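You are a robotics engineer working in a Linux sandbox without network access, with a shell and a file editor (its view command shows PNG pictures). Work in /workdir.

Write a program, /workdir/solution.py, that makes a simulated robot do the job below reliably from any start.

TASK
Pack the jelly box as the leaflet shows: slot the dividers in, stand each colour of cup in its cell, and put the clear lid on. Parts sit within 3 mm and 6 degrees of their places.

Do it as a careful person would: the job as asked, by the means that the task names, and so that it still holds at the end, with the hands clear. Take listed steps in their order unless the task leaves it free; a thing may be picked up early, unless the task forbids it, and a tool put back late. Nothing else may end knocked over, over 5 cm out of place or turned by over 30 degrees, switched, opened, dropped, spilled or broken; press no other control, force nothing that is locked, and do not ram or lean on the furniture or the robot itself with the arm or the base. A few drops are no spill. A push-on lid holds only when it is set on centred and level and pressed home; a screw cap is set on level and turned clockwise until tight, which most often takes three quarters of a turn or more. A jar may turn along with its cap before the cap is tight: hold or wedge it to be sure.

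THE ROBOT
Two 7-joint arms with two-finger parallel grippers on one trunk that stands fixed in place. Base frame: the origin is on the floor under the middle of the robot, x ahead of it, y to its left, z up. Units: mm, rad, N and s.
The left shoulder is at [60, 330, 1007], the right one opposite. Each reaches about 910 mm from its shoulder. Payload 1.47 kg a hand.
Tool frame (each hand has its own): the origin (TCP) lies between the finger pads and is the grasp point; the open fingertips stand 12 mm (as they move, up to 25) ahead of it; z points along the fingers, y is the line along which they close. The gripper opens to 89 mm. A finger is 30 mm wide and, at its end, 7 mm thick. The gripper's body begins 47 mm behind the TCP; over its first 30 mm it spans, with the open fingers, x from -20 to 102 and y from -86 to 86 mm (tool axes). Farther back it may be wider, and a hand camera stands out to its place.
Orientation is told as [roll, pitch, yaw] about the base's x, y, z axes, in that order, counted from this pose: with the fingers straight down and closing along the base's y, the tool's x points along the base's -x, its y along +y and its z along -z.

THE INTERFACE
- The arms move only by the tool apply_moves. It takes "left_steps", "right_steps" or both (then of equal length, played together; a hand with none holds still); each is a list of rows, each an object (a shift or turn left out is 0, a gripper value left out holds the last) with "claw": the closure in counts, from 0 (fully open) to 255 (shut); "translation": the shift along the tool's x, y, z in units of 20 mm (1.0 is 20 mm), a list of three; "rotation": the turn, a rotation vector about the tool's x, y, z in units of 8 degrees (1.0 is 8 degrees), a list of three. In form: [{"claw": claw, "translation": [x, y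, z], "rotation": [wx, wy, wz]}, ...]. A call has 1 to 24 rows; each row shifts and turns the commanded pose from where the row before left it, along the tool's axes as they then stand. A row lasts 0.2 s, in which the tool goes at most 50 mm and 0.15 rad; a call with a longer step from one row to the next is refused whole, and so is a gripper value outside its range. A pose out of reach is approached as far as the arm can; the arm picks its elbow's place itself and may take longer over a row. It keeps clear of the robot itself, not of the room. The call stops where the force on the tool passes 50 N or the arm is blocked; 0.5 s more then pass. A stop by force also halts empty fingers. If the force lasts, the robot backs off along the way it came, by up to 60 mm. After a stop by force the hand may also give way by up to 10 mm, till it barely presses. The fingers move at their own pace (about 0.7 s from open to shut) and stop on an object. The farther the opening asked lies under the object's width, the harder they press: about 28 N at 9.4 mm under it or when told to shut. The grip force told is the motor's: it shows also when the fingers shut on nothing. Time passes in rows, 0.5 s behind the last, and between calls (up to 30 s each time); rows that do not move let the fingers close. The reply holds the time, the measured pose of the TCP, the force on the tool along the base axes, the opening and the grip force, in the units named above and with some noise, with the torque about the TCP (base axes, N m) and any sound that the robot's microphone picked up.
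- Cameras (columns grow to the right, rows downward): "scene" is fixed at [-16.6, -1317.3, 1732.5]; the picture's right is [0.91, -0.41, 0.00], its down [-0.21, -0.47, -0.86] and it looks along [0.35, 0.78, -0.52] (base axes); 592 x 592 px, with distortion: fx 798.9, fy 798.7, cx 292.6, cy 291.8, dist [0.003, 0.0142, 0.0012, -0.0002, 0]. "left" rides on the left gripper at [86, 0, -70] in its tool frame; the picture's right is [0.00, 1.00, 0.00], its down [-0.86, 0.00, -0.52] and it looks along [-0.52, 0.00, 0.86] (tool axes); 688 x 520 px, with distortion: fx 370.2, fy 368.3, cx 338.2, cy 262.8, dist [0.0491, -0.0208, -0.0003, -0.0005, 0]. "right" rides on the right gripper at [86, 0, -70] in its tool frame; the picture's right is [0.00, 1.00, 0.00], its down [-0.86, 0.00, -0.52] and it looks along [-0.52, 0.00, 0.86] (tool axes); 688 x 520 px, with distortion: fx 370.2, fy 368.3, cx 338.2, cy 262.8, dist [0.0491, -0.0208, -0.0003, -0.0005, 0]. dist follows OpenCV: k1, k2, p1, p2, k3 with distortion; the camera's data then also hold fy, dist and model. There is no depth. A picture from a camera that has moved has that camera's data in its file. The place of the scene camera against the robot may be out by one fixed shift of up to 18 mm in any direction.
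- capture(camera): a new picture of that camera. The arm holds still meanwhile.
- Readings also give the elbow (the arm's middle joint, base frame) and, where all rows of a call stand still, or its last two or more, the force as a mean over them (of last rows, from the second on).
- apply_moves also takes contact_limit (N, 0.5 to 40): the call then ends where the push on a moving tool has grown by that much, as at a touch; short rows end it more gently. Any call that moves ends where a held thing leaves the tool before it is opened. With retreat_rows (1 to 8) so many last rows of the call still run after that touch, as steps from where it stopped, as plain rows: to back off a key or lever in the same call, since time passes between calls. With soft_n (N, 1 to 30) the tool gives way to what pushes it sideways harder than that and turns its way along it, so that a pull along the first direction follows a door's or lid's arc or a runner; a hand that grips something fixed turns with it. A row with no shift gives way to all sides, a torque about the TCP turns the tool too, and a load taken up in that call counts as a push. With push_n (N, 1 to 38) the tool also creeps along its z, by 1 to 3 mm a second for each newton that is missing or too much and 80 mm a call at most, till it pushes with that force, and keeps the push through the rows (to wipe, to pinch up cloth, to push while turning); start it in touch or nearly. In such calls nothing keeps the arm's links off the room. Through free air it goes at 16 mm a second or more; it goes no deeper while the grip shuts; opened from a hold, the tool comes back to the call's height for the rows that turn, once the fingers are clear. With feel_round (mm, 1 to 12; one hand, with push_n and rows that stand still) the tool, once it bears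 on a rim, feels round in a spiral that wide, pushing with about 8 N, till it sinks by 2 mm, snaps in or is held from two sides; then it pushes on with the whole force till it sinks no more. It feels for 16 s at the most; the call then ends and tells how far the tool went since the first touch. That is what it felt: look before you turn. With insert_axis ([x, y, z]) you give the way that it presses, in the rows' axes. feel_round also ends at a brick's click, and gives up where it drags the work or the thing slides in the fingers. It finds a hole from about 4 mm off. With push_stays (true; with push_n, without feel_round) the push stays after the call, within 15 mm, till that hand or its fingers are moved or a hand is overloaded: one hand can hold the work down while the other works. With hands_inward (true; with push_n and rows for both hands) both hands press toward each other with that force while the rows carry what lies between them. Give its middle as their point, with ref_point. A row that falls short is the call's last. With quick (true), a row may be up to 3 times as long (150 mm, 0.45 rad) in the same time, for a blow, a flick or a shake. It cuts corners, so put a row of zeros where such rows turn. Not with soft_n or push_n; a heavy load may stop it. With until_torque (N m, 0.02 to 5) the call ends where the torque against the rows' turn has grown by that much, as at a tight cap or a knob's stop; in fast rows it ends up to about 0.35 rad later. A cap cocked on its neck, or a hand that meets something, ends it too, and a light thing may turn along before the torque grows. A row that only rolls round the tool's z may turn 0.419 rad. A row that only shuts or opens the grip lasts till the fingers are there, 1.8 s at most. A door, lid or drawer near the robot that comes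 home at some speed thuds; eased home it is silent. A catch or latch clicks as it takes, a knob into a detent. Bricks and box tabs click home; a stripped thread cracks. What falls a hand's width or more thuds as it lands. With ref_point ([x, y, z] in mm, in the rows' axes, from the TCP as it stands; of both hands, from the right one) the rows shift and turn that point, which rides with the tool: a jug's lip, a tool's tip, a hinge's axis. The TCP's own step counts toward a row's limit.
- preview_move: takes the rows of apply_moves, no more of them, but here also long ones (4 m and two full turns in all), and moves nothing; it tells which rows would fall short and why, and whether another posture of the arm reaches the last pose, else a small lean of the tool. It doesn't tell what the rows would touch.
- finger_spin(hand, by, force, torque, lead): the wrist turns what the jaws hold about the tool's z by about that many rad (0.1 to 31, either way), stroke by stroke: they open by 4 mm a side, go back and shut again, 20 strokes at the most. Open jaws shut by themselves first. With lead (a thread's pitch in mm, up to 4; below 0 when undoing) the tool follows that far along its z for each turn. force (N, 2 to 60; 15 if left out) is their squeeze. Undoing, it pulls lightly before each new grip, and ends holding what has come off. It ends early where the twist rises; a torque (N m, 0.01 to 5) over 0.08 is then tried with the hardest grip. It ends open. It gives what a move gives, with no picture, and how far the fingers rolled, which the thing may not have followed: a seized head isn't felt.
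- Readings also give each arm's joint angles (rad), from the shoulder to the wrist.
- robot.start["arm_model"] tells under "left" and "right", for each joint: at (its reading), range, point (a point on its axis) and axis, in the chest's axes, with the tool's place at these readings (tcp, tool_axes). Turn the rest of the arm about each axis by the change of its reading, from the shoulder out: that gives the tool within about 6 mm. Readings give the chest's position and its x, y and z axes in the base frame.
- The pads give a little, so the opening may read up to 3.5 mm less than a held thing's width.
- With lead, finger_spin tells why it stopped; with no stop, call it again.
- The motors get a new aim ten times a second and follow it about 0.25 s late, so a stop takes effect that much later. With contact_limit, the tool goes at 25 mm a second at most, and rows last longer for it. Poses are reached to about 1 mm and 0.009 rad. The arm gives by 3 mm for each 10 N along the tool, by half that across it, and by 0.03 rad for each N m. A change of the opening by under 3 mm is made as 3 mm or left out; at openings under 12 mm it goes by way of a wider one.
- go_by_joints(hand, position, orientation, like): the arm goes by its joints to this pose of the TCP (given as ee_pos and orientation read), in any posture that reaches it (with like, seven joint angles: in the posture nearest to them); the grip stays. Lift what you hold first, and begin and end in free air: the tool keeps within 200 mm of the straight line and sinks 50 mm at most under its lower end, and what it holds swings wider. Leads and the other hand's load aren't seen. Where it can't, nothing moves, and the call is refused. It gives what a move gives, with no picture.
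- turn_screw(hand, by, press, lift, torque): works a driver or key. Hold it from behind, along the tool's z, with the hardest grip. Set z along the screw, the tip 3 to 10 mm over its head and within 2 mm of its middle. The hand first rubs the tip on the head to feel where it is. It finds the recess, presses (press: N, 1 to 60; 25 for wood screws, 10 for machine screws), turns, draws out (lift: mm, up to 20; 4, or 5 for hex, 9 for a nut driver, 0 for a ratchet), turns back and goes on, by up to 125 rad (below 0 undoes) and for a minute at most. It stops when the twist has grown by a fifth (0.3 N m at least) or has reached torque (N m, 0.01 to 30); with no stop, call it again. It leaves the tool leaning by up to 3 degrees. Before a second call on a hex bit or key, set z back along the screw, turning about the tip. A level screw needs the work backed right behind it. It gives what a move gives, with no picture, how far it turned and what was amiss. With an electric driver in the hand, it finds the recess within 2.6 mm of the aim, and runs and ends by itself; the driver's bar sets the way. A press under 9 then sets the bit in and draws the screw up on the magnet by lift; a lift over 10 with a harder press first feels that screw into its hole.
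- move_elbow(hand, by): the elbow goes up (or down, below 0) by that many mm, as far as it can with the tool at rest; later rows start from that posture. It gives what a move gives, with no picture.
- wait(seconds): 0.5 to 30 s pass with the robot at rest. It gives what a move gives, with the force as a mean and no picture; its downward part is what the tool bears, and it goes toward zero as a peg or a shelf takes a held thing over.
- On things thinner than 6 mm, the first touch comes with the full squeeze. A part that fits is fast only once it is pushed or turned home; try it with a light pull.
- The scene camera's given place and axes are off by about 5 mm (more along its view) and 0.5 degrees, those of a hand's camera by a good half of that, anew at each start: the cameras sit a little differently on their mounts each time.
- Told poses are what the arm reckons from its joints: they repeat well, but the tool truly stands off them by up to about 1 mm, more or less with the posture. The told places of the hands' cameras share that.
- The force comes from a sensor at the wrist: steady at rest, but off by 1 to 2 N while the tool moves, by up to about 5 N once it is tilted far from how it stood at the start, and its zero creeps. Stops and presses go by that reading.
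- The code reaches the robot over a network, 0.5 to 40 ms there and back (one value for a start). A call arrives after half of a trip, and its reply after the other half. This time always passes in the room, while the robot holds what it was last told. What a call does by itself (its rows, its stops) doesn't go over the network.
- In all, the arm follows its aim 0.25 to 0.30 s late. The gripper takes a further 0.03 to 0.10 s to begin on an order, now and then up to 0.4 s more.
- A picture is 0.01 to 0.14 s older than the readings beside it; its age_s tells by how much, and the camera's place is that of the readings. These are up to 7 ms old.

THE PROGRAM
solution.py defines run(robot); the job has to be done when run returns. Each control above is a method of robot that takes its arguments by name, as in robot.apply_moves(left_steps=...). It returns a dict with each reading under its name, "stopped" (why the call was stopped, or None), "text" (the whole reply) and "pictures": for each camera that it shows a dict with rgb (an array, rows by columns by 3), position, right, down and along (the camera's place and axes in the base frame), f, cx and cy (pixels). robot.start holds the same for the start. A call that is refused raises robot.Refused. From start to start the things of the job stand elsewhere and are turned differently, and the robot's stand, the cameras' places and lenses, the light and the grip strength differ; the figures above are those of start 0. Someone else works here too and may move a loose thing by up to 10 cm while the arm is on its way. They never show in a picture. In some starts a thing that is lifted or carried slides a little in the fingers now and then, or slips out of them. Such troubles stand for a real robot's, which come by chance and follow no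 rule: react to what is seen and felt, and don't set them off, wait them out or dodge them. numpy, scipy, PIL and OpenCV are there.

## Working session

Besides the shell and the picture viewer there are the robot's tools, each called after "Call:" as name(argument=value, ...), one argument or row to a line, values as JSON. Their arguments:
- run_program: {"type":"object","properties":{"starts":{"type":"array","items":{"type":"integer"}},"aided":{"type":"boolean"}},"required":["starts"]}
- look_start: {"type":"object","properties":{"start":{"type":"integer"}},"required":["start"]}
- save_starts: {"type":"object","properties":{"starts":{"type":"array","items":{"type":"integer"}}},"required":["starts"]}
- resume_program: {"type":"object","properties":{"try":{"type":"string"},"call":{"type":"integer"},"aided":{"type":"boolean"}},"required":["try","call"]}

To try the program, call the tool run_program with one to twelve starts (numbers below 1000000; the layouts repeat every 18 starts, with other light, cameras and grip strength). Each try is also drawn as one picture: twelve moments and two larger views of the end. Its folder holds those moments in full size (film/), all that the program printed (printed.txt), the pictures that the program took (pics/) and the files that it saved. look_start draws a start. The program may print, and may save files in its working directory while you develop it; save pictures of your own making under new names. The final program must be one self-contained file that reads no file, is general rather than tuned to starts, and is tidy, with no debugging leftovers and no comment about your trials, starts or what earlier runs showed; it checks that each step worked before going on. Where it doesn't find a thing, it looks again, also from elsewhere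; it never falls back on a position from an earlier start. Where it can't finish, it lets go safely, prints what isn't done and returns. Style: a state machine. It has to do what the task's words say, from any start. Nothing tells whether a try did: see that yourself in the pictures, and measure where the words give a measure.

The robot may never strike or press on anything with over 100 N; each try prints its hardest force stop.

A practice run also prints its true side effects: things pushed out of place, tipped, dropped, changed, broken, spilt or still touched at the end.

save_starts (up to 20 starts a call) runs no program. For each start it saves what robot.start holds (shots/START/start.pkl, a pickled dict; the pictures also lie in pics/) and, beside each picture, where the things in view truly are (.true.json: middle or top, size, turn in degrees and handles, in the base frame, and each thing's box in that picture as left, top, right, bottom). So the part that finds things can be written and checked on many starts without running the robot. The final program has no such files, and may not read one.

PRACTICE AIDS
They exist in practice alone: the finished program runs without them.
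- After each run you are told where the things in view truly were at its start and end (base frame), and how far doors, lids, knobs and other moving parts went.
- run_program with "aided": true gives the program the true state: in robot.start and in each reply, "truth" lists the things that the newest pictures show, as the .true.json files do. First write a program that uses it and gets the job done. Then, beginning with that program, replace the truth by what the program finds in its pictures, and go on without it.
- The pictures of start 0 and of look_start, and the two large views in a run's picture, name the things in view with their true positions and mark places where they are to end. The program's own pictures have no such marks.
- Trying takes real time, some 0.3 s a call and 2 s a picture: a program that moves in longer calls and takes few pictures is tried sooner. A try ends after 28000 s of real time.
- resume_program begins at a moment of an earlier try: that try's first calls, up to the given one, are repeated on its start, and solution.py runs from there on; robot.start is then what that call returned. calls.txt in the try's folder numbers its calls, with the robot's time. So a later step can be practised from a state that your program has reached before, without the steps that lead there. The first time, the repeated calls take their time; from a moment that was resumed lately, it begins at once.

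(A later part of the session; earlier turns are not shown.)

```bash
cd /workdir; cat dev/p1_core.py dev/p2*.py
```

```text
"""Packs the jelly box as the leaflet shows: the long divider, the short ones, two rows of cups, the lid.

The hands' cameras survey the table and are calibrated on the box. Then each part is measured from near by, carried,
aligned over its place, lowered by feel and looked at again. After a setback the table is surveyed afresh.
The state machine is the class Job at the end. Units: mm, rad and N; poses are 4 x 4 matrices in the base frame.
"""

import cv2
import numpy as np
from scipy import ndimage
from scipy.spatial.transform import Rotation

UP = np.array([0.0, 0.0, 1.0])
TOOL_DOWN = np.diag([-1.0, 1.0, -1.0])
CORNERS = np.array(np.meshgrid([-1, 1], [-1, 1], [-1, 1])).reshape(3, -1).T


class Setback(Exception):
    """A step went wrong in a way that calls for a fresh look at the table."""


# ---------------------------------------------------------------- rigid poses

def turn(vector):
    """Rotation matrix of a rotation vector."""
    return Rotation.from_rotvec(np.array(vector, float)).as_matrix()


def turn_vector(matrix):
    return Rotation.from_matrix(matrix).as_rotvec()


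def frame(position=(0, 0, 0), axes=None):
    """4 x 4 pose from a position and a matrix of axes."""
    pose = np.eye(4)
    pose[:3, 3] = position
    if axes is not None:
        pose[:3, :3] = axes
    return pose


def flat(x, y, z, yaw=0.0):
    """Pose of a thing that stands level."""
    return frame((x, y, z), turn(UP * yaw))


def inverse(pose):
    return frame(-pose[:3, :3].T @ pose[:3, 3], pose[:3, :3].T)


def carry(pose, points):
    """Points of a pose's own frame, in the outer frame."""
    return np.asarray(points, float) @ pose[:3, :3].T + pose[:3, 3]


def shifted(pose, by):
    return frame(pose[:3, 3] + by, pose[:3, :3])


def raised(poses, height):
    """Tool poses moved up along their finger pads: the way by which the fingers come and go."""
    across, poses = poses[..., :3, 1], poses.copy()
    way = UP - across * across[..., 2:]
    poses[..., :3, 3] += height * way / np.linalg.norm(way, axis=-1, keepdims=True)
    return poses


def twist(six):
    """Pose from a shift and a rotation vector."""
    return frame(six[:3], turn(six[3:6]))


def yaw_of(pose):
    return np.arctan2(pose[1, 0], pose[0, 0])


def wrap(angle, period=2 * np.pi):
    return (angle + period / 2) % period - period / 2


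def gap_between(a, b):
    """Distance (mm) and angle (rad) between two poses."""
    return np.linalg.norm(a[:3, 3] - b[:3, 3]), np.linalg.norm(turn_vector(a[:3, :3].T @ b[:3, :3]))


def pointing(yaw, lean=0.0):
    """Tool axes: fingers down, turned by yaw, leaning so that the camera's side rises (lean > 0)."""
    return turn(UP * yaw) @ turn([0, lean, 0]) @ TOOL_DOWN


# ---------------------------------------------------------------- the arm's joints

class Linkage:
    """Forward and inverse kinematics of one arm, for many postures at once."""

    def __init__(self, model, chest):
        self.zero = np.array(model["at"])
        self.low, self.high = np.array(model["range"]).T
        self.points = carry(chest, model["point"])
        self.axes = np.array(model["axis"]) @ chest[:3, :3].T
        self.axes /= np.linalg.norm(self.axes, axis=1, keepdims=True)
        self.tool = chest @ frame(model["tcp"], Rotation.from_matrix(np.array(model["tool_axes"]).T).as_matrix())
        self.cross = np.array([np.cross(np.eye(3), axis) for axis in self.axes])
        self.shoulder = self.points[0]

    def forward(self, joints):
        """Tool poses, and each joint's point and axis."""
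        joints = np.atleast_2d(joints)
        count = len(joints)
        axes, origin = np.tile(np.eye(3), (count, 1, 1)), np.zeros((count, 3))
        points, lines = np.zeros((count, 7, 3)), np.zeros((count, 7, 3))
        for j in range(7):
            points[:, j] = axes @ self.points[j] + origin
            lines[:, j] = axes @ self.axes[j]
            angle = (joints[:, j] - self.zero[j])[:, None, None]
            k = self.cross[j]
            axes = axes @ (np.eye(3) + np.sin(angle) * k + (1 - np.cos(angle)) * (k @ k))
            origin = points[:, j] - axes @ self.points[j]
        poses = np.tile(np.eye(4), (count, 1, 1))
        poses[:, :3, :3] = axes @ self.tool[:3, :3]
        poses[:, :3, 3] = axes @ self.tool[:3, 3] + origin
        return poses, points, lines

    def solve(self, poses, seeds=None, margin=0.15):
        """Elbow-up postures for tool poses, and whether each reaches its pose."""
        poses = np.array(poses).reshape(-1, 4, 4)
        joints = self._seeds(poses) if seeds is None else np.array(np.broadcast_to(seeds, (len(poses), 7)))
        low, high = self.low + margin, self.high - margin
        low[3] = 0.55
        for step in range(30):
            error, jacobian = self._error(joints, poses)
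            pull = np.zeros_like(joints)
            if seeds is None and step < 20:
                pull[:, 2] = -0.3 * joints[:, 2]
            for _ in range(2):
                rest = error - np.einsum("nij,nj->ni", jacobian, pull)
                normal = jacobian @ jacobian.transpose(0, 2, 1) + 25.0 * np.eye(6)
                change = pull + np.einsum("nij,ni->nj", jacobian, np.linalg.solve(normal, rest[..., None])[..., 0])
                pinned = ((joints <= low) & (change < 0)) | ((joints >= high) & (change > 0))
                if not pinned.any():
                    break
                jacobian = jacobian * ~pinned[:, None, :]
            change /= np.maximum(1.0, np.abs(change).max(1, keepdims=True) / 0.4)
            joints = np.clip(joints + change, low, high)
        return joints, np.linalg.norm(self._error(joints, poses)[0], axis=1) < 1.0

    def _error(self, joints, poses):
        now, points, lines = self.forward(joints)
        spin = turn_vector(poses[:, :3, :3] @ now[:, :3, :3].transpose(0, 2, 1))
        error = np.hstack([poses[:, :3, 3] - now[:, :3, 3], 200.0 * spin])
        jacobian = np.concatenate([np.cross(lines, now[:, None, :3, 3] - points), 200.0 * lines], axis=2)
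        return error, jacobian.transpose(0, 2, 1)

    def _seeds(self, poses):
        wrist = poses[:, :3, 3] - 247.0 * poses[:, :3, 2] - self.shoulder
        joints = np.tile([0.0, 0.2, 0.0, 1.7, 0.0, 1.25, 0.0], (len(poses), 1))
        joints[:, 0] = self.axes[0, 2] * np.arctan2(wrist[:, 1], wrist[:, 0])
        now, _, lines = self.forward(joints)
        have, want = now[:, :3, 1], poses[:, :3, 1]
        joints[:, 6] = np.arctan2(np.sum(np.cross(have, want) * lines[:, 6], 1), np.sum(have * want, 1))
        return joints


# ---------------------------------------------------------------- pictures

class Camera:
    """What is known of a hand's camera: its pose on the hand and the gains that undo its colour cast."""

    def __init__(self, mount):
        self.mount, self.gains = mount, np.ones(3, np.float32)


class Picture:
    """One picture of a hand's camera, with the hand's pose and opening at that moment."""

    def __init__(self, data, camera, tool, opening):
        self.rgb = np.asarray(data["rgb"])[..., :3]
        self.focal = np.array([data["f"], data.get("fy", data["f"])], float)
        self.centre = np.array([data["cx"], data["cy"]], float)
        self.dist = np.array(data.get("dist", np.zeros(5)), float)
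        self.size = np.array(self.rgb.shape[1::-1])
        self.camera, self.tool, self.opening = camera, tool, opening
        self.smooth = cv2.GaussianBlur(self.rgb.astype(np.float32), (0, 0), 0.7)
        self.fingers = self.mask(placed(tool, finger_blocks(opening, 5.0)))

    @staticmethod
    def told_pose(data):
        axes = np.array([data["right"], data["down"], data["along"]], float).T
        return frame(data["position"], Rotation.from_matrix(axes).as_matrix())

    @property
    def eye(self):
        return self.tool @ self.camera.mount

    def project(self, points, eye=None):
        """Pixels of points; those behind or far beside the camera land off the picture."""
        local = carry(inverse(self.eye if eye is None else eye), points)
        depth = np.maximum(local[..., 2], 1e-3)
        x, y = np.clip(local[..., 0] / depth, -1.5, 1.5), np.clip(local[..., 1] / depth, -1.5, 1.5)
        k1, k2, p1, p2, k3 = self.dist
        r = x * x + y * y
        gain = 1 + r * (k1 + r * (k2 + r * k3))
        u = x * gain + 2 * p1 * x * y + p2 * (r + 2 * x * x)
        v = y * gain + p1 * (r + 2 * y * y) + 2 * p2 * x * y
        pixels = np.stack([u, v], -1) * self.focal + self.centre
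        pixels[local[..., 2] < 5] = -1e4
        return pixels

    def matrix(self):
        return np.array([[self.focal[0], 0, self.centre[0]], [0, self.focal[1], self.centre[1]], [0, 0, 1]])

    def within(self, pixels, border=2):
        return np.all((pixels >= border) & (pixels <= self.size - 1 - border), axis=-1)

    def shows(self, pixels):
        """Which pixels lie in the picture and beside the fingers."""
        columns, rows = np.clip(pixels, 0, self.size - 1).astype(int).T
        return self.within(pixels) & (self.fingers[rows, columns] == 0)

    def colours(self, pixels):
        """Balanced colours at pixels (an array of any shape that ends in 2)."""
        spots = np.asarray(pixels, np.float32).reshape(-1, 2)
        padded = np.zeros((len(spots) // 512 * 512 + 512, 2), np.float32)
        padded[:len(spots)] = spots
        values = cv2.remap(self.smooth, padded.reshape(-1, 512, 2), None, cv2.INTER_LINEAR,
                           borderMode=cv2.BORDER_REPLICATE)
        return values.reshape(-1, 3)[:len(spots)].reshape(pixels.shape[:-1] + (3,)) * self.camera.gains

    def mask(self, blocks):
        """The pixels that some blocks take up."""
        mask = np.zeros(self.rgb.shape[:2], np.uint8)
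        for middle, half in blocks:
            cv2.fillConvexPoly(mask, cv2.convexHull(self.project(carry(middle, CORNERS * half)).astype(np.int32)), 1)
        return mask


# ---------------------------------------------------------------- colours

BOARD_TINT = np.array([1.17, 1.0, 0.79])
# hue, its spread and its drift in glare (degrees), and the saturations between which the likeness rises from 0 to 1
HUES = {"red": (-3, 12, 0, 0.2, 0.45), "orange": (27, 9, 10, 0.45, 0.65), "green": (122, 35, 0, 0.1, 0.3),
        "purple": (277, 22, 10, 0.1, 0.3), "brown": (33, 14, 0, 0.12, 0.22)}


def ramp(values, zero, one):
    return np.clip((values - zero) / (one - zero), 0, 1)


def likeness(colours, name):
    """How much colours are like a named one, from 0 to 1. Near the top of the camera's range they wash out."""
    red, green, blue = np.moveaxis(colours, -1, 0)
    across, along = (green - blue) * 0.866, red - (green + blue) / 2
    brightest = colours.max(-1)
    glare = ramp(brightest, 220, 245)
    saturation = np.hypot(across, along) / (brightest + 10) * (1 + 0.6 * glare)
    hue, spread, drift, pale, full = HUES[name]
    off = wrap(np.degrees(np.arctan2(across, along)) - hue, 360)
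    off = np.abs(off - np.clip(off, 0, drift * glare))
    return ramp(off, 1.7 * spread, spread) * ramp(saturation, pale, full)


def blueness(colours):
    """It stays the same in light and shade."""
    return np.clip(np.log((colours[..., 2] + 12) / (colours[..., 0] + 12)), -0.4, 0.5)


def whiteness(colours):
    return np.log(colours.min(-1) + 12)


def white_lines(image):
    """Where an image of whiteness has thin bright lines, from 0 to 1."""
    return ramp(cv2.morphologyEx(image, cv2.MORPH_TOPHAT, np.ones((7, 7))), 0.05, 0.3)


def pallor(colours):
    """How much colours are like the dividers' warm white, in light or shade, from 0 to 1."""
    return ramp((colours.min(-1) + 12) / (colours.max(-1) + 12), 0.7, 0.82) * ramp(blueness(colours), 0.03, -0.05)
```

```bash
cd /workdir; cat dev/p3*.py dev/p4*.py
```

```text
# ---------------------------------------------------------------- fitting outlines to pictures

def block(x, y, z, pose=None):
    """A solid block from its three spans: (pose of its middle, half sizes)."""
    spans = np.array([x, y, z], float)
    return (np.eye(4) if pose is None else pose) @ frame(spans.mean(1)), np.abs(spans[:, 1] - spans[:, 0]) / 2


def placed(pose, blocks):
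    return [(pose @ middle, half) for middle, half in blocks]


def behind(blocks, eye, points, through=False):
    """Which points are hidden from the eye by a block (through: or have one behind them)."""
    hit = np.zeros(len(points), bool)
    for middle, half in blocks:
        back = inverse(middle)
        start = carry(back, eye)
        way = carry(back, points) - start
        way[np.abs(way) < 1e-9] = 1e-9
        one, two = (-half - start) / way, (half - start) / way
        enter, leave = np.minimum(one, two).max(1), np.maximum(one, two).min(1)
        hit |= (enter < leave) & (leave > 0) & (through | (enter < 0.995))
    return hit


def block_outline(blocks, eye, spacing=4.0):
    """Points, tangents and outward directions along the common silhouette of some blocks."""
    points, tangents, outward = [], [], []
    for middle, half in blocks:
        local = carry(inverse(middle), eye)
        for along in range(3):
            i, j = (along + 1) % 3, (along + 2) % 3
            count = max(2, int(2 * half[along] / spacing))
            for si, sj in ((1, 1), (1, -1), (-1, 1), (-1, -1)):
                if (si * local[i] > half[i]) == (sj * local[j] > half[j]):
                    continue
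                edge, out = np.zeros((count, 3)), np.zeros(3)
                edge[:, along] = ((np.arange(count) + 0.5) / count * 2 - 1) * half[along]
                edge[:, i], edge[:, j], out[i], out[j] = si * half[i], sj * half[j], si, sj
                points.append(carry(middle, edge))
                tangents.append(np.tile(middle[:3, along], (count, 1)))
                outward.append(np.tile(middle[:3, :3] @ out, (count, 1)))
    points, tangents, outward = np.vstack(points), np.vstack(tangents), np.vstack(outward)
    aside = np.cross(points - eye, tangents)
    aside *= (np.sign(np.sum(aside * outward, 1)) / (np.linalg.norm(aside, axis=1) + 1e-9))[:, None]
    free = ~behind(blocks, eye, points + 0.1 * aside, True) & ~behind(blocks, eye, points + 1.5 * aside, True)
    return points[free], tangents[free], aside[free]


def outline_in(picture, thing, pose, hiding, border):
    """The parts of a thing's outline that a picture shows: cue, points (own frame), pixels and their normals."""
    eye = picture.eye[:3, 3]
    covers = list(hiding) + placed(picture.tool, finger_blocks(picture.opening, border))
    for cue, (points, tangents, outward) in thing.outlines(carry(inverse(pose), eye)):
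        pixels, ahead, outside = [picture.project(carry(pose, points + 0.2 * way)) for way in (0, tangents, outward)]
        normals = (ahead - pixels)[:, ::-1] * [1, -1]
        normals *= (np.sign(np.sum(normals * (outside - pixels), 1)) / (np.linalg.norm(normals, axis=1) + 1e-9))[:, None]
        seen = picture.within(pixels, 5) & ~behind(covers, eye, carry(pose, points))
        if seen.any():
            yield cue, points[seen], pixels[seen], normals[seen]


def best_shift(pictures, thing, pose, shifts, width, hiding=()):
    """Tries shifts of a pose. Gives the one with the most contrast along the outline, and that from 0 to 1."""
    total, count = np.zeros(len(shifts)), 0
    for picture in pictures:
        for cue, points, _, normals in outline_in(picture, thing, pose, hiding, 2.0):
            pixels = picture.project(carry(pose, points) + shifts[:, None])
            contrast = cue(picture.colours(pixels - width * normals)) - cue(picture.colours(pixels + width * normals))
            total += np.clip(contrast / 0.25, -0.5, 1).sum(1)
            count += len(points)
    return shifted(pose, shifts[total.argmax()]), total.max() / max(count, 30)


def grid(reach, step, heights=(0,)):
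    steps = np.arange(-int(reach / step), int(reach / step) + 1) * step
    return np.stack(np.meshgrid(steps, steps, heights), -1).reshape(-1, 3).astype(float)


def find_edges(picture, pixels, normals, cue, reach):
    """Looks along each normal for the fall of the cue. Gives the edges' pixels, and which were found."""
    def profile(offsets):
        return picture.colours(pixels[:, None] + normals[:, None] * offsets[..., None])

    steps = np.arange(-reach - 1.5, reach + 1.6, 0.5)
    values = cue(profile(np.tile(steps, (len(pixels), 1))))
    fall = values[:, :-6] - values[:, 6:]
    best = (fall * (1 - 0.4 * (steps[3:-3] / reach) ** 2)).argmax(1)
    found = fall[np.arange(len(best)), best] > 0.1
    offset = steps[3:-3][best]
    for _ in range(2):
        colours = profile(offset[:, None] + np.linspace(-2, 2, 9))
        step = colours[:, 0] - colours[:, -1]
        share = np.einsum("nkc,nc->nk", colours - colours[:, -1:], step) / (np.sum(step * step, 1)[:, None] + 1e-6)
        offset = offset + np.clip((share.sum(1) - 4.5) / 2, -1, 1)
    return pixels + normals * offset[:, None], found


class Fit:
    """A fitted pose; for each picture, how many outline points are in view and how many lie on an edge."""

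    def __init__(self, pose, seen, hits):
        self.pose, self.seen, self.hits = pose, np.array(seen), np.array(hits)
        self.share = self.hits.sum() / max(self.seen.sum(), 20)

    def in_all(self):
        """Whether every picture bears it out."""
        return np.all(self.hits >= 0.27 * self.seen)


def match_edges(picture, thing, pose, reach, hiding):
    """Outline points of a thing with the edges found for them, and how many were looked for."""
    matches, count = [(np.zeros((0, 3)), np.zeros((0, 2)), np.zeros((0, 2)))], 0
    for cue, points, pixels, normals in outline_in(picture, thing, pose, hiding, 1.0 + reach / 4):
        edges, found = find_edges(picture, pixels, normals, cue, reach)
        matches.append((points[found], edges[found], normals[found]))
        count += len(points)
    return [np.vstack(part) for part in zip(*matches)], count


def fit_outline(pictures, thing, pose, slack, reaches, hiding=(), mount_slack=np.zeros(6), starts=None):
    """Moves a pose till the thing's outline lies on the pictures' edges.

    slack: how far each of the six freedoms may plausibly be off (mm, degrees; 0 holds it).
    reaches: how far to look for the edges in each round (pixels).
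    mount_slack: the slack of the camera's mount, which is corrected along with the pose.
    starts: for each picture, the pose near which the first round looks for the edges.
    A last freedom takes up how much wider or narrower than they are things look."""
    slack = np.r_[slack, mount_slack, 0.5].astype(float)
    slack[[3, 4, 5, 9, 10, 11]] *= np.pi / 180
    free, state = np.flatnonzero(slack), np.zeros(13)
    mounts = [picture.camera.mount for picture in pictures]

    def misses(values):
        now, tweak = pose @ twist(values), twist(values[6:])
        return [np.sum((picture.project(carry(now, points), picture.tool @ mount @ tweak) - pixels) * normals, 1)
                + values[12] for picture, mount, (points, pixels, normals) in zip(pictures, mounts, matches)]

    for reach in reaches:
        near, starts = starts or [pose @ twist(state)] * len(pictures), None
        matches, counts = zip(*[match_edges(picture, thing, at, reach, hiding) for picture, at in zip(pictures, near)])
        miss = np.concatenate(misses(state))
        if len(miss) < 8:
            break
        slopes = np.stack([np.concatenate(misses(state + 1e-3 * slack * (np.arange(13) == k))) - miss for k in free], 1) * 1e3
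        change = np.zeros(len(free))
        for scale in np.geomspace(reach / 2, max(reach / 8, 0.4), 6):
            weights = 1 / (1 + ((miss + slopes @ change) / scale) ** 2) ** 2 / (3 * scale) ** 2
            normal = slopes.T @ (slopes * weights[:, None]) + np.eye(len(free))
            change = -np.linalg.solve(normal, slopes.T @ (weights * miss) + state[free] / slack[free])
        state[free] += change * slack[free]
        for picture, mount in zip(pictures, mounts):
            picture.camera.mount = mount @ twist(state[6:])
    result = Fit(pose @ twist(state), counts, [np.sum(np.abs(miss) < 1.3) for miss in misses(state)])
    result.state = state; result.matches = matches; result.miss = misses(state)  # DEV
    return result


# ---------------------------------------------------------------- the hand's shape

def tip_reach(opening):
    """How far the fingertips stand ahead of the TCP: they swing forward as they close."""
    return np.sqrt(55.0 ** 2 - (opening / 2 - 9.0) ** 2) - 30.0


def finger_blocks(opening, grow=0.0):
    tip, inner = tip_reach(opening), opening / 2
    blocks = []
    for side in (-1, 1):
        blocks.append(block((-15 - grow, 15 + grow), (side * (inner - grow), side * (inner + 7 + grow)),
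                            (tip - 40, tip + grow)))
        blocks.append(block((-11 - grow, 11 + grow), (side * (inner - grow), side * (inner + 14 + grow)),
                            (tip - 52, tip - 7 + grow)))
        blocks.append(block((-19 - grow, 19 + grow), (side * min(inner, 10), side * (max(inner, 25) + 30 + grow)),
                            (-70, tip - 44 + grow)))
    return blocks


# ---------------------------------------------------------------- heights from pairs of pictures

class DepthMap:
    """Depth from two pictures taken a step apart along the picture's rows."""

    def __init__(self, first, second):
        self.picture = first
        step = inverse(second.eye) @ first.eye
        size = tuple(int(n) for n in first.size)
        turn_a, turn_b, lens_a, lens_b, _, _, _ = cv2.stereoRectify(
            first.matrix(), first.dist, second.matrix(), second.dist, size,
            step[:3, :3].copy(), step[:3, 3].copy(), alpha=0)
        images, fingers = [], []
        for picture, axes, lens in ((first, turn_a, lens_a), (second, turn_b, lens_b)):
            u, v = cv2.initUndistortRectifyMap(picture.matrix(), picture.dist, axes, lens, size, cv2.CV_32FC1)
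            images.append(cv2.copyMakeBorder(cv2.remap(picture.rgb, u, v, cv2.INTER_LINEAR), 0, 0, 112, 0, 0))
            fingers.append(cv2.remap(picture.fingers, u, v, cv2.INTER_NEAREST) > 0)
        matcher = cv2.StereoSGBM_create(0, 112, 5, 600, 2400, 1, 31, 12, 150, 1, cv2.STEREO_SGBM_MODE_HH)
        shift = matcher.compute(*images)[:, 112:] / 16.0
        rows, columns = np.indices(shift.shape)
        other = np.round(columns - shift).astype(int)
        valid = (shift > 5) & (other > 2) & ~fingers[0] & ~fingers[1][rows, np.clip(other, 0, size[0] - 1)]
        self.focal, self.centre = lens_a[0, 0], lens_a[:2, 2]
        self.depth = np.where(valid, abs(lens_b[0, 3]) / np.maximum(shift, 1), np.nan)
        self.unturn = frame(axes=turn_a.T)

    def points(self):
        rows, columns = np.nonzero(np.isfinite(self.depth))
        depth = self.depth[rows, columns]
        local = np.c_[(np.c_[columns, rows] - self.centre) / self.focal * depth[:, None], depth]
        return carry(self.picture.eye @ self.unturn, local[::2])

    def lead(self, points):
        """How far each point stands in front of what this map sees there (nan where it sees nothing)."""
        local = carry(inverse(self.picture.eye @ self.unturn), points)
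        pixels = np.round(local[:, :2] / np.maximum(local[:, 2:], 1) * self.focal + self.centre).astype(int)
        inside = self.picture.within(pixels, 0)
        lead = np.full(len(points), np.nan)
        lead[inside] = self.depth[pixels[inside, 1], pixels[inside, 0]] - local[inside, 2]
        return lead


def table_level(points):
    """The commonest height among points within the arms' reach."""
    heights = points[(points[:, 2] > 400) & (points[:, 0] < 1000), 2]
    counts, edges = np.histogram(heights, np.arange(400, 1100, 2))
    return edges[ndimage.gaussian_filter1d(counts.astype(float), 3).argmax()] + 1


def agreed_points(maps):
    """The points of all depth maps that another map confirms and that few see through."""
    kept = []
    for one in maps:
        points = one.points()
        leads = np.array([other.lead(points) for other in maps if other is not one])
        confirmed, refuted = (np.abs(leads) < 10).sum(0), (leads > 25).sum(0)
        kept.append(points[confirmed > refuted])
    return np.vstack(kept)
```

```bash
cd /workdir; cat dev/p5*.py
```

```text
# ---------------------------------------------------------------- the things of the job

FLOOR = 4.0
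PITCH = 50.5
COLOURS = ("purple", "green", "orange", "red")
LEAFLET_ROWS = (COLOURS, COLOURS[::-1])
ROUND = np.array([[np.cos(a), np.sin(a), 0] for a in np.radians(np.arange(0, 360, 7.5))])


def block_distance(blocks, points):
    nearest = np.full(points.shape[:-1], np.inf)
    for middle, half in blocks:
        outside = np.abs(carry(inverse(middle), points)) - half
        nearest = np.minimum(nearest, np.linalg.norm(np.maximum(outside, 0), axis=-1) + np.minimum(outside.max(-1), 0))
    return nearest


def post_distance(points, radius, low, high):
    """Distance from a round post on the z axis."""
    outside = np.stack([np.hypot(points[..., 0], points[..., 1]) - radius,
                        np.maximum(low - points[..., 2], points[..., 2] - high)], -1)
    return np.linalg.norm(np.maximum(outside, 0), axis=-1) + np.minimum(outside.max(-1), 0)


def block_skin(blocks, spacing):
    """Points on the faces of blocks."""
    points = []
    for middle, half in blocks:
        steps = [np.linspace(-1, 1, int(np.ceil(2 * size / spacing)) + 1) for size in half]
        grid = np.stack(np.meshgrid(*steps), -1).reshape(-1, 3)
        points.append(carry(middle, grid[np.abs(grid).max(1) == 1] * half))
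    return np.vstack(points)


def straight(start, end, outward, count):
    """Outline points along a line."""
    start, end = np.array(start, float), np.array(end, float)
    way = (end - start) / np.linalg.norm(end - start)
    return np.linspace(start, end, count), np.tile(way, (count, 1)), np.tile(np.array(outward, float), (count, 1))


def joined(parts):
    return [np.vstack(part) for part in zip(*parts)]


class Grip:
    """A way to hold a thing: `point` (own frame) lies `depth` behind the fingertips and `aside` along the tool's x.

    The thing is `width` wide there. The fingers come `wide` open, are asked for `tight` and let go to `loose`."""

    def __init__(self, cost, point, yaw, lean, depth, aside, width, wide, tight, loose):
        self.cost, self.width, self.wide, self.tight, self.loose = cost, width, wide, tight, loose
        self.pose = frame(point, pointing(yaw, np.radians(lean))) @ frame((-aside, 0, depth - tip_reach(width)))


ON_FACE = frame(UP * 15, turn([-np.pi / 2, 0, 0]))


class Pinch(Grip):
    """The fingertips take a divider that lies flat by its long edges. They first go on down till they touch the ground."""

    clearance = 2.0

    def __init__(self, cost, along, yaw, lean):
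        super().__init__(cost, (along, 0, 1.5), yaw, lean, depth_for(3 - self.clearance, lean), 0, 30, 37, 25, 39)
        self.pose = ON_FACE @ self.pose


class Press(Grip):
    """The shut fingertips stand just over the face of a divider that lies flat, ready to drag it."""

    def __init__(self, yaw, lean):
        super().__init__(2 * abs(lean), (0, 0, 1.5), np.radians(yaw), lean, depth_for(-3, lean), 0, 0, 0, 0, 0)
        self.pose = ON_FACE @ self.pose


def depth_for(drop, lean, aside=0.0):
    """The depth of a leaning grip whose lowest corner lies `drop` under the point held."""
    return (drop - (15 - abs(aside)) * abs(np.sin(np.radians(lean)))) / np.cos(np.radians(lean))


class Thing:
    """A thing on the table. Its pose is that of the middle of its foot, with x along its length.

    legs: it is lowered in legs, each down to a height over its seat (mm) and with a limit to the force (N).
    mouth, aside: how far over and beside its goal it is held to be looked at.
    dodge: where it catches on something, how far it is shifted toward that spot.
    overhang: how far it may stand out over the board's edge."""

    name, blocks, span, height = "", (), 130.0, 0.0
    mouth, aside, dodge, overhang = 37.0, 0.0, -1.0, 0.0
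    legs = ((37, 3), (32, 3), (28, 3), (20, 3), (5, 8), (-9, 5))

    def __init__(self, pose):
        self.pose, self.moved = pose, False

    def distance(self, points):
        return block_distance(placed(self.pose, self.blocks), points)

    def near(self, points, within):
        """A quick test that no point within that distance fails."""
        return np.abs(points[..., :2] - self.pose[:2, 3]).max(-1) < self.span + within

    def covers(self):
        """The blocks by which it hides other things."""
        return placed(self.pose, self.blocks)

    def spins(self, pose):
        """The turns about its own z in which it is the same."""
        return 0.0, np.pi

    def other_grips(self):
        """Those that serve only to move it about outside the box."""
        return []

    def skin(self):
        return block_skin(self.blocks, 12.0)

    def middle(self):
        return carry(self.pose, UP * self.height / 2)

    def tilt(self):
        return np.arccos(np.clip(self.pose[2, 2], -1, 1))


class Board(Thing):
    name, span, height, half = "board", 405.0, 9.0, np.array([375.0, 145.0])
    blocks = [block((-375, 375), (-145, 145), (0, 9))]

    def outlines(self, eye):
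        return [(lambda colours: -blueness(colours), block_outline(self.blocks, eye, 12.0))]

    def top(self):
        return self.pose[2, 3] + self.height

    def inset(self, points):
        """How far inside the board's edge points lie."""
        return (self.half - np.abs(carry(inverse(self.pose), points)[..., :2])).min(-1)


class Holder(Thing):
    """The block in whose grooves the dividers stand."""

    name, height = "holder", 17.0
    blocks = [block((-114, 114), (-52, 52), (0, 15.5))]

    def holds(self, points):
        return np.all(np.abs(carry(inverse(self.pose), points)[..., :2]) < (112, 50), axis=-1)


class Box(Thing):
    """rings: those of the cups in it, which show through the lid better than the walls do."""

    name, height, rings = "box", 28.0, ()
    walls = ([block((-104.6, 104.6), (side * 49.9, side * 53.5), (3.5, 28)) for side in (-1, 1)]
             + [block((side * 101.2, side * 104.6), (-53.5, 53.5), (3.5, 28)) for side in (-1, 1)])
    blocks = walls + [block((-111, 111), (-60, 60), (0, FLOOR))] + [
        block((side * 94, side * 102), (-6, 6), (0, 30)) for side in (-1, 1)]

    def outlines(self, eye):
        points, tangents, outward = block_outline(self.walls, eye)
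        off_ribs = np.abs(points[:, 1]) > 12
        walls = [(blueness, (points[off_ribs], tangents[off_ribs], outward[off_ribs]))]
        return walls + [outline for ring in self.rings for outline in ring.outlines(eye)]

    def holds(self, points):
        return np.all(np.abs(carry(inverse(self.pose), points)[..., :2]) < (104, 53), axis=-1)

    def refit(self, pictures, hiding):
        return fit_outline(pictures, self, self.pose, (4, 4, 0, 0, 0, 2), (10, 6, 4, 3), hiding)

    @staticmethod
    def places():
        """What goes where, in the leaflet's order: (name, pose in the box)."""
        places = [("long divider", flat(0, 0, FLOOR))]
        places += [("short divider", flat(k * PITCH, 0, FLOOR, np.pi / 2)) for k in (0, -1, 1)]
        for side, row in zip((1, -1), LEAFLET_ROWS):
            places += [(colour + " cup", flat((k - 1.5) * PITCH, side * PITCH / 2, FLOOR)) for k, colour in enumerate(row)]
        return places + [("lid", flat(0, 0, FLOOR))]


class Divider(Thing):
    height, mouth, aside = 30.0, 48.0, 15.0
    legs = tuple((height, 3) for height in (46, 37, 32, 28, 24, 20, 16)) + ((5, 8), (-9, 5))
    LENGTHS = {"long divider": 201.0, "short divider": 99.0}
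    OVERTURN = frame(UP * 30, np.diag([1.0, -1.0, -1.0]))

    def __init__(self, pose, name):
        super().__init__(pose)
        self.name, self.end, self.long = name, self.LENGTHS[name] / 2, name == "long divider"
        self.blocks = [block((-self.end, self.end), (-1.5, 1.5), (0, 30))]

    def fallen(self):
        return self.tilt() > 0.55

    def grips(self):
        """By the top edge, with the end on the camera's side in view."""
        return [Grip(abs(lean) + cost, (self.end - inset, 0, 30), np.pi, lean, depth_for(14, lean), 0, 3, 22, 0, 13)
                for lean in range(-40, 41, 10) for inset, cost in ((74, 0), (25, 25))]

    def other_grips(self):
        """With the very fingertips, where something lies close beside it."""
        return [Grip(60 + abs(lean), UP * 30, np.pi, lean, depth_for(8, lean), 0, 3, 14, 0, 13) for lean in (0, 10, -10)]

    def pinches(self):
        """They leave room for the other hand's grip."""
        spots = ((25, 0), (0, 8), (85, 10)) if self.long else ((30, 0),)
        return [Pinch(cost + 2 * abs(lean), side * along, yaw, lean)
                for along, cost in spots for side in (-1, 1) for yaw in (0, np.pi) for lean in (0, 8, -8, 16, -16)]

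    @staticmethod
    def presses():
        return [Press(yaw, lean) for yaw in (0, 90, 180, 270) for lean in (0, 10, -10)]

    def find_top(self, pictures):
        """The notches tell which edge of a fallen divider is its top."""
        xs, zs = ((-PITCH, 0, PITCH), (19, 23, 27)) if self.long else ((0,), (3, 7, 11))
        spots = [[[(x + shift + beside, 0, z) for x in xs for z in zs] for shift in range(-3, 4)] for beside in (-6, 0, 6)]

        def notched(pose):
            colours = [picture.colours(picture.project(carry(pose, spots))) for picture in pictures]
            left, middle, right = np.log(np.concatenate(colours, 2) + 12)
            return np.linalg.norm([middle - left, middle - right], axis=-1).min(0).mean(1).max()

        say('notches', notched(self.pose), notched(self.pose @ self.OVERTURN))  # DEV
        self.pose = max(self.pose, self.pose @ self.OVERTURN, key=notched)

    def find_twist(self, pictures, hiding):
        """A knock can turn a short divider about the spot where it crosses the long one."""
        found = [best_shift(pictures, self, self.pose @ flat(0, 0, 0, yaw), grid(1, 1), 2.5, hiding)
                 for yaw in np.radians(np.arange(-25, 26))]
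        pose, score = max(found, key=lambda pair: pair[1])
        if score > 0.6:
            self.pose = pose

    def fit_fallen(self, pictures, pose, reaches, hiding):
        """A slant across so narrow a face shows only roughly, so a slight one counts as none."""
        fit = fit_outline(pictures, self, pose, (3, 3, 3, 8, 2, 2), reaches, hiding)
        slant = wrap(np.arctan2(fit.pose[2, 2], fit.pose[2, 1]), np.pi)
        say('off flat', np.degrees(slant))  # DEV
        if abs(slant) < 0.26:
            level = fit.pose @ frame(UP * 15, turn([slant, 0, 0])) @ frame(-UP * 15)
            fit = fit_outline(pictures, self, level, (2, 2, 2, 0, 1, 1), (4, 3), hiding)
        return fit

    def refit(self, pictures, hiding):
        """If it doesn't fit where it was, it may have caught on something and stand higher or tipped."""
        if self.fallen():
            pose, _ = best_shift(pictures, self, self.pose, grid(6, 2.0, (-4, 0, 4)), 3.0, hiding)
            return self.fit_fallen(pictures, pose, (8, 6, 4, 3), hiding)
        fits = [fit_outline(pictures, self, self.pose, (4, 3, 3, 0, 2, 2), (10, 6, 4, 3), hiding)]
        if np.any(fits[0].hits < 0.6 * fits[0].seen):
            tipped = [self.pose @ frame(axes=turn([0, tip, 0])) for tip in np.linspace(-16, 16, 17) / self.end]
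            found = [best_shift(pictures, self, pose, grid(0, 1, np.arange(0, 33, 1.5)), 2.5, hiding) for pose in tipped]
            fits.append(fit_outline(pictures, self, max(found, key=lambda pair: pair[1])[0], (4, 3, 2, 0, 1, 2), (6, 4, 3), hiding))
        return max(fits, key=lambda fit: fit.share)

    def refit_held(self, picture):
        """Seen edge-on it is a strip. Where the strip stops, and where its top ends, tell its slide and its tip."""
        eye = carry(inverse(self.pose), picture.eye[:3, 3])
        side = np.sign(eye[0])
        along = np.arange(self.end - 25, self.end + 35, 0.1)
        spots = np.stack(np.meshgrid(side * along, np.arange(-4.5, 4.6, 0.25), [30]), -1).reshape(-1, len(along), 3)
        lanes = np.log(picture.colours(picture.project(carry(self.pose, spots))) + 12)
        left, middle, right = lanes[:-20], ndimage.uniform_filter1d(lanes, 3, axis=0)[10:-10], lanes[20:]
        strips = np.linalg.norm(middle - np.array([left, right, (left + right) / 2]), axis=3).min(0)
        lane = np.average(np.arange(len(strips)), weights=strips[:, 100:280].mean(1) ** 4).round().astype(int)
        strip, middle = strips[max(lane - 2, 0):lane + 3].max(0), middle[lane]
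        before = np.roll(ndimage.minimum_filter1d(strip, 11), 9)
        after = np.roll(ndimage.uniform_filter1d(strip, 11), -9)
        edge = np.linalg.norm(np.roll(middle, 2, 0) - np.roll(middle, -2, 0), axis=1)
        mottle = np.linalg.norm(np.roll(middle, 5, 0) - np.roll(middle, 18, 0), axis=1)
        stop = (before - after) / (before + after + 0.15) * (1 + np.minimum(edge / (before + 0.1), 1)) - np.minimum(mottle, 0.6)
        slides, tips = np.reshape(np.meshgrid(np.arange(-12, 12, 0.1), np.radians(np.arange(-12, 12.1, 0.5))), (2, -1))
        pivot = carry(inverse(self.pose), picture.tool[:3, 3])

        def corner(height):
            x, z = side * self.end - pivot[0], height - pivot[2]
            x, z = (pivot[0] + slides + x * np.cos(tips) + z * np.sin(tips), pivot[2] + z * np.cos(tips) - x * np.sin(tips))
            return side * (eye[0] + (x - eye[0]) * (eye[2] - 30) / (eye[2] - z))

        top, foot = corner(30), corner(0)
        found = np.interp(np.maximum(top, foot), along, stop)
        crease = np.interp(top, along, np.tanh(edge / 0.1)) * (top < foot - 1)
        best = np.argmax(found + 0.25 * crease - 0.3 * (slides / 12) ** 2 - 1.2 * np.abs(tips))
        pose = self.pose @ frame(pivot + [slides[best], 0, 0], turn([0, tips[best], 0])) @ frame(-pivot)
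        self.found = found[best],  # DEV
        return Fit(pose, [30], [30 * (found[best] > 0.5)])

    def outlines(self, eye):
        """The bright top edge, with those ends that show against what lies behind; of a fallen one, all that is pale."""
        if self.fallen():
            return [(pallor, block_outline(self.blocks, eye, 3.0))]
        end, parts = self.end, []
        for side in (-1, 1):
            parts.append(straight((3 - end, side * 1.5, 30), (end - 3, side * 1.5, 30), (0, side, 0), int(end / 2)))
            if side * eye[0] < end:
                parts.append(straight((side * end, -0.6, 30), (side * end, 0.6, 30), (side, 0, 0), 6))
        return [(whiteness, joined(parts))]


class Ring:
    """The white ring on a cup's label. A grip squeezes it a little out of round."""

    inner, outer = 16.7, 18.1

    def __init__(self, middle, squeezed=False):
        self.middle, self.round = middle, ROUND * ([1.01, 0.98, 1] if squeezed else 1)

    def at(self, share):
        """Points round it, from its inner edge (0) to its outer one (1)."""
        return self.middle + self.round * (self.inner + share * (self.outer - self.inner))

    def outlines(self, eye):
        along = np.cross(UP, ROUND)
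        return [(whiteness, joined([(self.at(0), along, -ROUND), (self.at(1), along, ROUND)]))]


class Cup(Thing):
    height, foot, rim, label = 46.0, 13.7, 18.5, 20.3
    span, taper = 50.0, (rim - foot) / height
    prone = np.pi / 2 - np.arctan(taper)
    blocks = [block((-16, 16), (-16, 16), (0, 46))]
    legs = ((20, 3), (5, 3), (-9, 2.5))

    def __init__(self, pose, colour):
        super().__init__(pose)
        self.colour, self.name = colour, colour + " cup"

    def distance(self, points):
        local = carry(inverse(self.pose), points)
        return post_distance(local, self.foot + self.taper * np.clip(local[..., 2], 0, self.height), 0, self.height)

    def spins(self, pose):
        return np.radians(np.arange(0, 360, 15) if pose[2, 2] ** 2 > 0.9 else (0, 15, -15, 180, 195, 165))

    def skin(self):
        return np.vstack([ROUND[::4] * (self.foot + self.taper * z) + UP * z for z in (0, 23, 46)])

    def grips(self):
        """By the rim from above."""
        grips = []
        for lean in range(-36, 37, 12):
            aside = -np.clip(lean * 0.4, -7, 7)
            grips.append(Grip(abs(lean), UP * 44.5, 0, lean, depth_for(10.5, lean, aside), aside, 37, 47, 32, 44))
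        return grips

    def other_grips(self):
        """From the side or by the foot, for cups that have fallen over. The first is the best for standing one up."""
        grips = []
        for lean, z, width, cost in ((68, 40, 37, 40), (58, 40, 37, 42), (48, 40, 37, 52), (84, 36, 37, 60),
                                     (104, 20, 35, 70), (120, 14, 33, 80), (135, 14, 33, 90), (148, 12, 32, 110), (135, 8, 31, 115)):
            for sign in (1, -1):
                for depth, aside, extra in ((10, 0, 0), (9, 7, 5), (9, -7, 5), (7, 0, 10)):
                    grips.append(Grip(cost + extra, UP * z, 0, sign * lean, depth, aside, width, width + 10, width - 5, width + 9))
        return grips

    def refit(self, pictures, hiding):
        if self.tilt() < 0.3:
            pose, _ = best_shift(pictures, self, self.pose, grid(12, 2.0, (-8, -4, 0, 4, 8)), 3.0, hiding)
            pose, _ = best_shift(pictures, self, pose, grid(2.5, 0.8, (-2, 0, 2)), 1.5, hiding)
            return fit_outline(pictures, self, pose, (2, 2, 2, 0, 0, 0), (3, 2), hiding)
        pose, _ = best_shift(pictures, self, self.pose, grid(12, 2.0), 4.0, hiding)
        fit = fit_outline(pictures, self, pose, (4, 4, 4, 12, 4 if abs(self.tilt() - self.prone) < 0.1 else 12, 0),
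                          (12, 8, 5, 3), hiding)
        axis = fit.pose[:3, 2]
        fit.pose[:3, :3] = turn(UP * np.arctan2(axis[1], axis[0])) @ turn([0, np.arccos(axis[2]), 0])
        return fit

    def refit_held(self, picture):
        """Between the pads it can slide in their plane and swing. The label's white ring tells by how much."""
        top = self.pose @ frame(UP * self.height)
        sight = carry(inverse(top), picture.eye[:3, 3]) * [1, 0, 1]
        sight /= np.linalg.norm(sight)
        if sight[2] < 0.3:
            return Fit(self.pose, [0], [0])
        across, along = np.reshape(np.meshgrid(np.arange(-14, 14.1, 0.5), np.arange(-12, 13, 2)), (2, -1, 1))
        slides, ring, found = across * np.cross([0, 1, 0], sight) + along * sight, Ring(np.zeros(3), True), []
        for swing in np.radians(np.arange(-25, 25.1, 2.5)):
            axes = turn([0, swing, 0])
            inside, on, outside = [whiteness(picture.colours(picture.project(carry(top, ring.at(share) @ axes.T + slides[:, None]))))
                                   for share in (-0.5, 0.5, 1.5)]
            scores = np.tanh((on - np.maximum(inside, outside)) / 0.2).mean(1)
            found.append((scores.max(), top @ frame(slides[scores.argmax()], axes)))
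        fit = fit_outline([picture], ring, max(found, key=lambda pair: pair[0])[1], (2, 1, 2, 0, 3, 0), (2, 2))
        # Its distance and its swing show only roughly, and as a rule it slides straight down.
        seen = inverse(top) @ fit.pose
        slide, swing = seen[:3, 3] - np.clip(seen[0, 3] / sight[0], -4, 4) * sight, turn_vector(seen[:3, :3])
        swung = np.linalg.norm(swing) > 0.07 and sight[2] < 0.95
        fit.pose = top @ frame(slide, turn(swing * swung)) @ frame(-UP * self.height)
        return fit

    def body_cue(self, colours):
        return likeness(colours, self.colour)

    def label_cue(self, colours):
        return 0.5 * likeness(colours, self.colour) + np.log(colours.max(-1) + 12)

    def outlines(self, eye):
        """From above the label and its white ring. The glossy body shows well only from the side."""
        along, top = np.cross(UP, ROUND), UP * self.height
        distance = np.linalg.norm(eye - top)
        steepness, outlines = (eye[2] - self.height) / distance, []
        if steepness > 0.45:
            outlines.append((self.label_cue, (ROUND * self.label + top, along, ROUND)))
            if distance < 260:
                outlines += Ring(top).outlines(eye)
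        if steepness < (0.7 if distance < 260 else 0.45):
            outlines.append((self.body_cue, self.silhouette(eye)))
        return outlines

    def fillings(self, pictures):
        """For each colour of cup, how much of it the pictures show on the cup's side or on its label."""
        outward = np.tile(ROUND[::2], (3, 1))
        heights = np.repeat([[8], [18], [28]], len(outward) // 3, axis=0)
        side = outward * (self.foot + self.taper * heights) + UP * heights
        label = outward * heights / 2 + UP * self.height
        shares = []
        for points, normals in ((side, outward), (label, UP)):
            points, colours = carry(self.pose, points), [np.zeros((8, 3))]
            for picture in pictures:
                sight, pixels = picture.eye[:3, 3] - points, picture.project(points)
                facing = np.sum(sight @ self.pose[:3, :3] * normals, 1) > 0.45 * np.linalg.norm(sight, axis=1)
                colours.append(picture.colours(pixels[facing & picture.shows(pixels)]))
            shares.append([likeness(np.vstack(colours), colour).mean() for colour in COLOURS])
        return dict(zip(COLOURS, np.max(shares, axis=0)))

    def silhouette(self, eye):
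        facing = self.foot + self.taper * eye[2]
        side_seen, parts = ROUND @ eye > facing, []
        for radius, z, out in ((self.foot, 0, -1), (self.rim, self.height, 1)):
            edge = ROUND[side_seen != (out * (eye[2] - z) > 0)]
            parts.append((edge * radius + UP * z, np.cross(UP, edge), edge + UP * out))
        if abs(facing) < 0.9 * np.hypot(eye[0], eye[1]):
            for sign in (-1, 1):
                out = turn(UP * (np.arctan2(eye[1], eye[0]) + sign * np.arccos(facing / np.hypot(eye[0], eye[1]))))[:, 0]
                parts.append(straight(out * (self.foot + 0.4) + UP * 4, out * (self.rim - 0.4) + UP * 42, out, 16))
        points, tangents, outward = joined(parts)
        aside = np.cross(points - eye, tangents)
        return points, tangents, aside * (np.sign(np.sum(aside * outward, 1)) / np.linalg.norm(aside, axis=1))[:, None]

    @classmethod
    def lying(cls, x, y, level, heading, tilt=prone):
        """The pose of a cup that rests on a level, with its middle over (x, y) and its top tilted toward the heading."""
        rise = cls.height / 2 * np.cos(tilt)
        middle = level + max(cls.foot * np.sin(tilt) + rise, cls.rim * np.sin(tilt) - rise)
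        return frame((x, y, middle), turn(UP * heading) @ turn([0, tilt, 0])) @ frame(-UP * cls.height / 2)


class RoughCup(Cup):
    """Without the label's thin ring, which misleads from more than a few pixels off."""

    def outlines(self, eye):
        label = (self.label_cue, (ROUND * self.label + UP * self.height, np.cross(UP, ROUND), ROUND))
        return [(self.body_cue, self.silhouette(eye))] + [label] * int(eye[2] - self.height > 0.3 * np.linalg.norm(eye))


class Lid(Thing):
    name, height, bow, dodge, overhang = "lid", 55.0, 20.0, 1.5, 35.0
    blocks = [block((-108, 108), (-57, 57), (0, 55))]
    ribbons = ([block((-108.5, 108.5), (-5.6, 5.6), (55, 55.4)), block((-5.6, 5.6), (-57.3, 57.3), (55, 55.4))]
               + [block((side * 108.1, side * 108.5), (-5.6, 5.6), (3, 55)) for side in (-1, 1)]
               + [block((-5.6, 5.6), (side * 56.9, side * 57.3), (3, 55)) for side in (-1, 1)])
    knot = [block((-bow, bow), (-bow, bow), (55, 78))]

    def distance(self, points):
        return np.minimum(super().distance(points), post_distance(carry(inverse(self.pose), points), self.bow, 55, 78))

    def covers(self):
        return placed(self.pose, self.ribbons + self.knot)

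    def grips(self):
        """By the bow."""
        return [Grip(abs(lean) + 8 * (yaw % 90 > 0), UP * 66, np.radians(yaw), lean, depth_for(7, lean), 0, 40, 56, 29, 54)
                for lean in range(-30, 31, 10) for yaw in range(0, 180, 15)]

    def refit(self, pictures, hiding):
        return fit_outline(pictures, self, self.pose, (6, 6, 3, 3, 3, 4), (12, 8, 4, 3), hiding)

    def refit_held(self, picture):
        return fit_outline([picture], self, self.pose, (3, 3, 3, 4, 4, 5), (16, 10, 5, 3))

    def cue(self, colours):
        return np.log((colours[..., 0] + 12) / (colours[..., 1] + 12))

    def outlines(self, eye):
        points, tangents, outward = block_outline(self.ribbons, eye)
        free = ~behind(self.knot, eye, points + 3 * outward, True)
        return [(self.cue, (points[free], tangents[free], outward[free]))]
```

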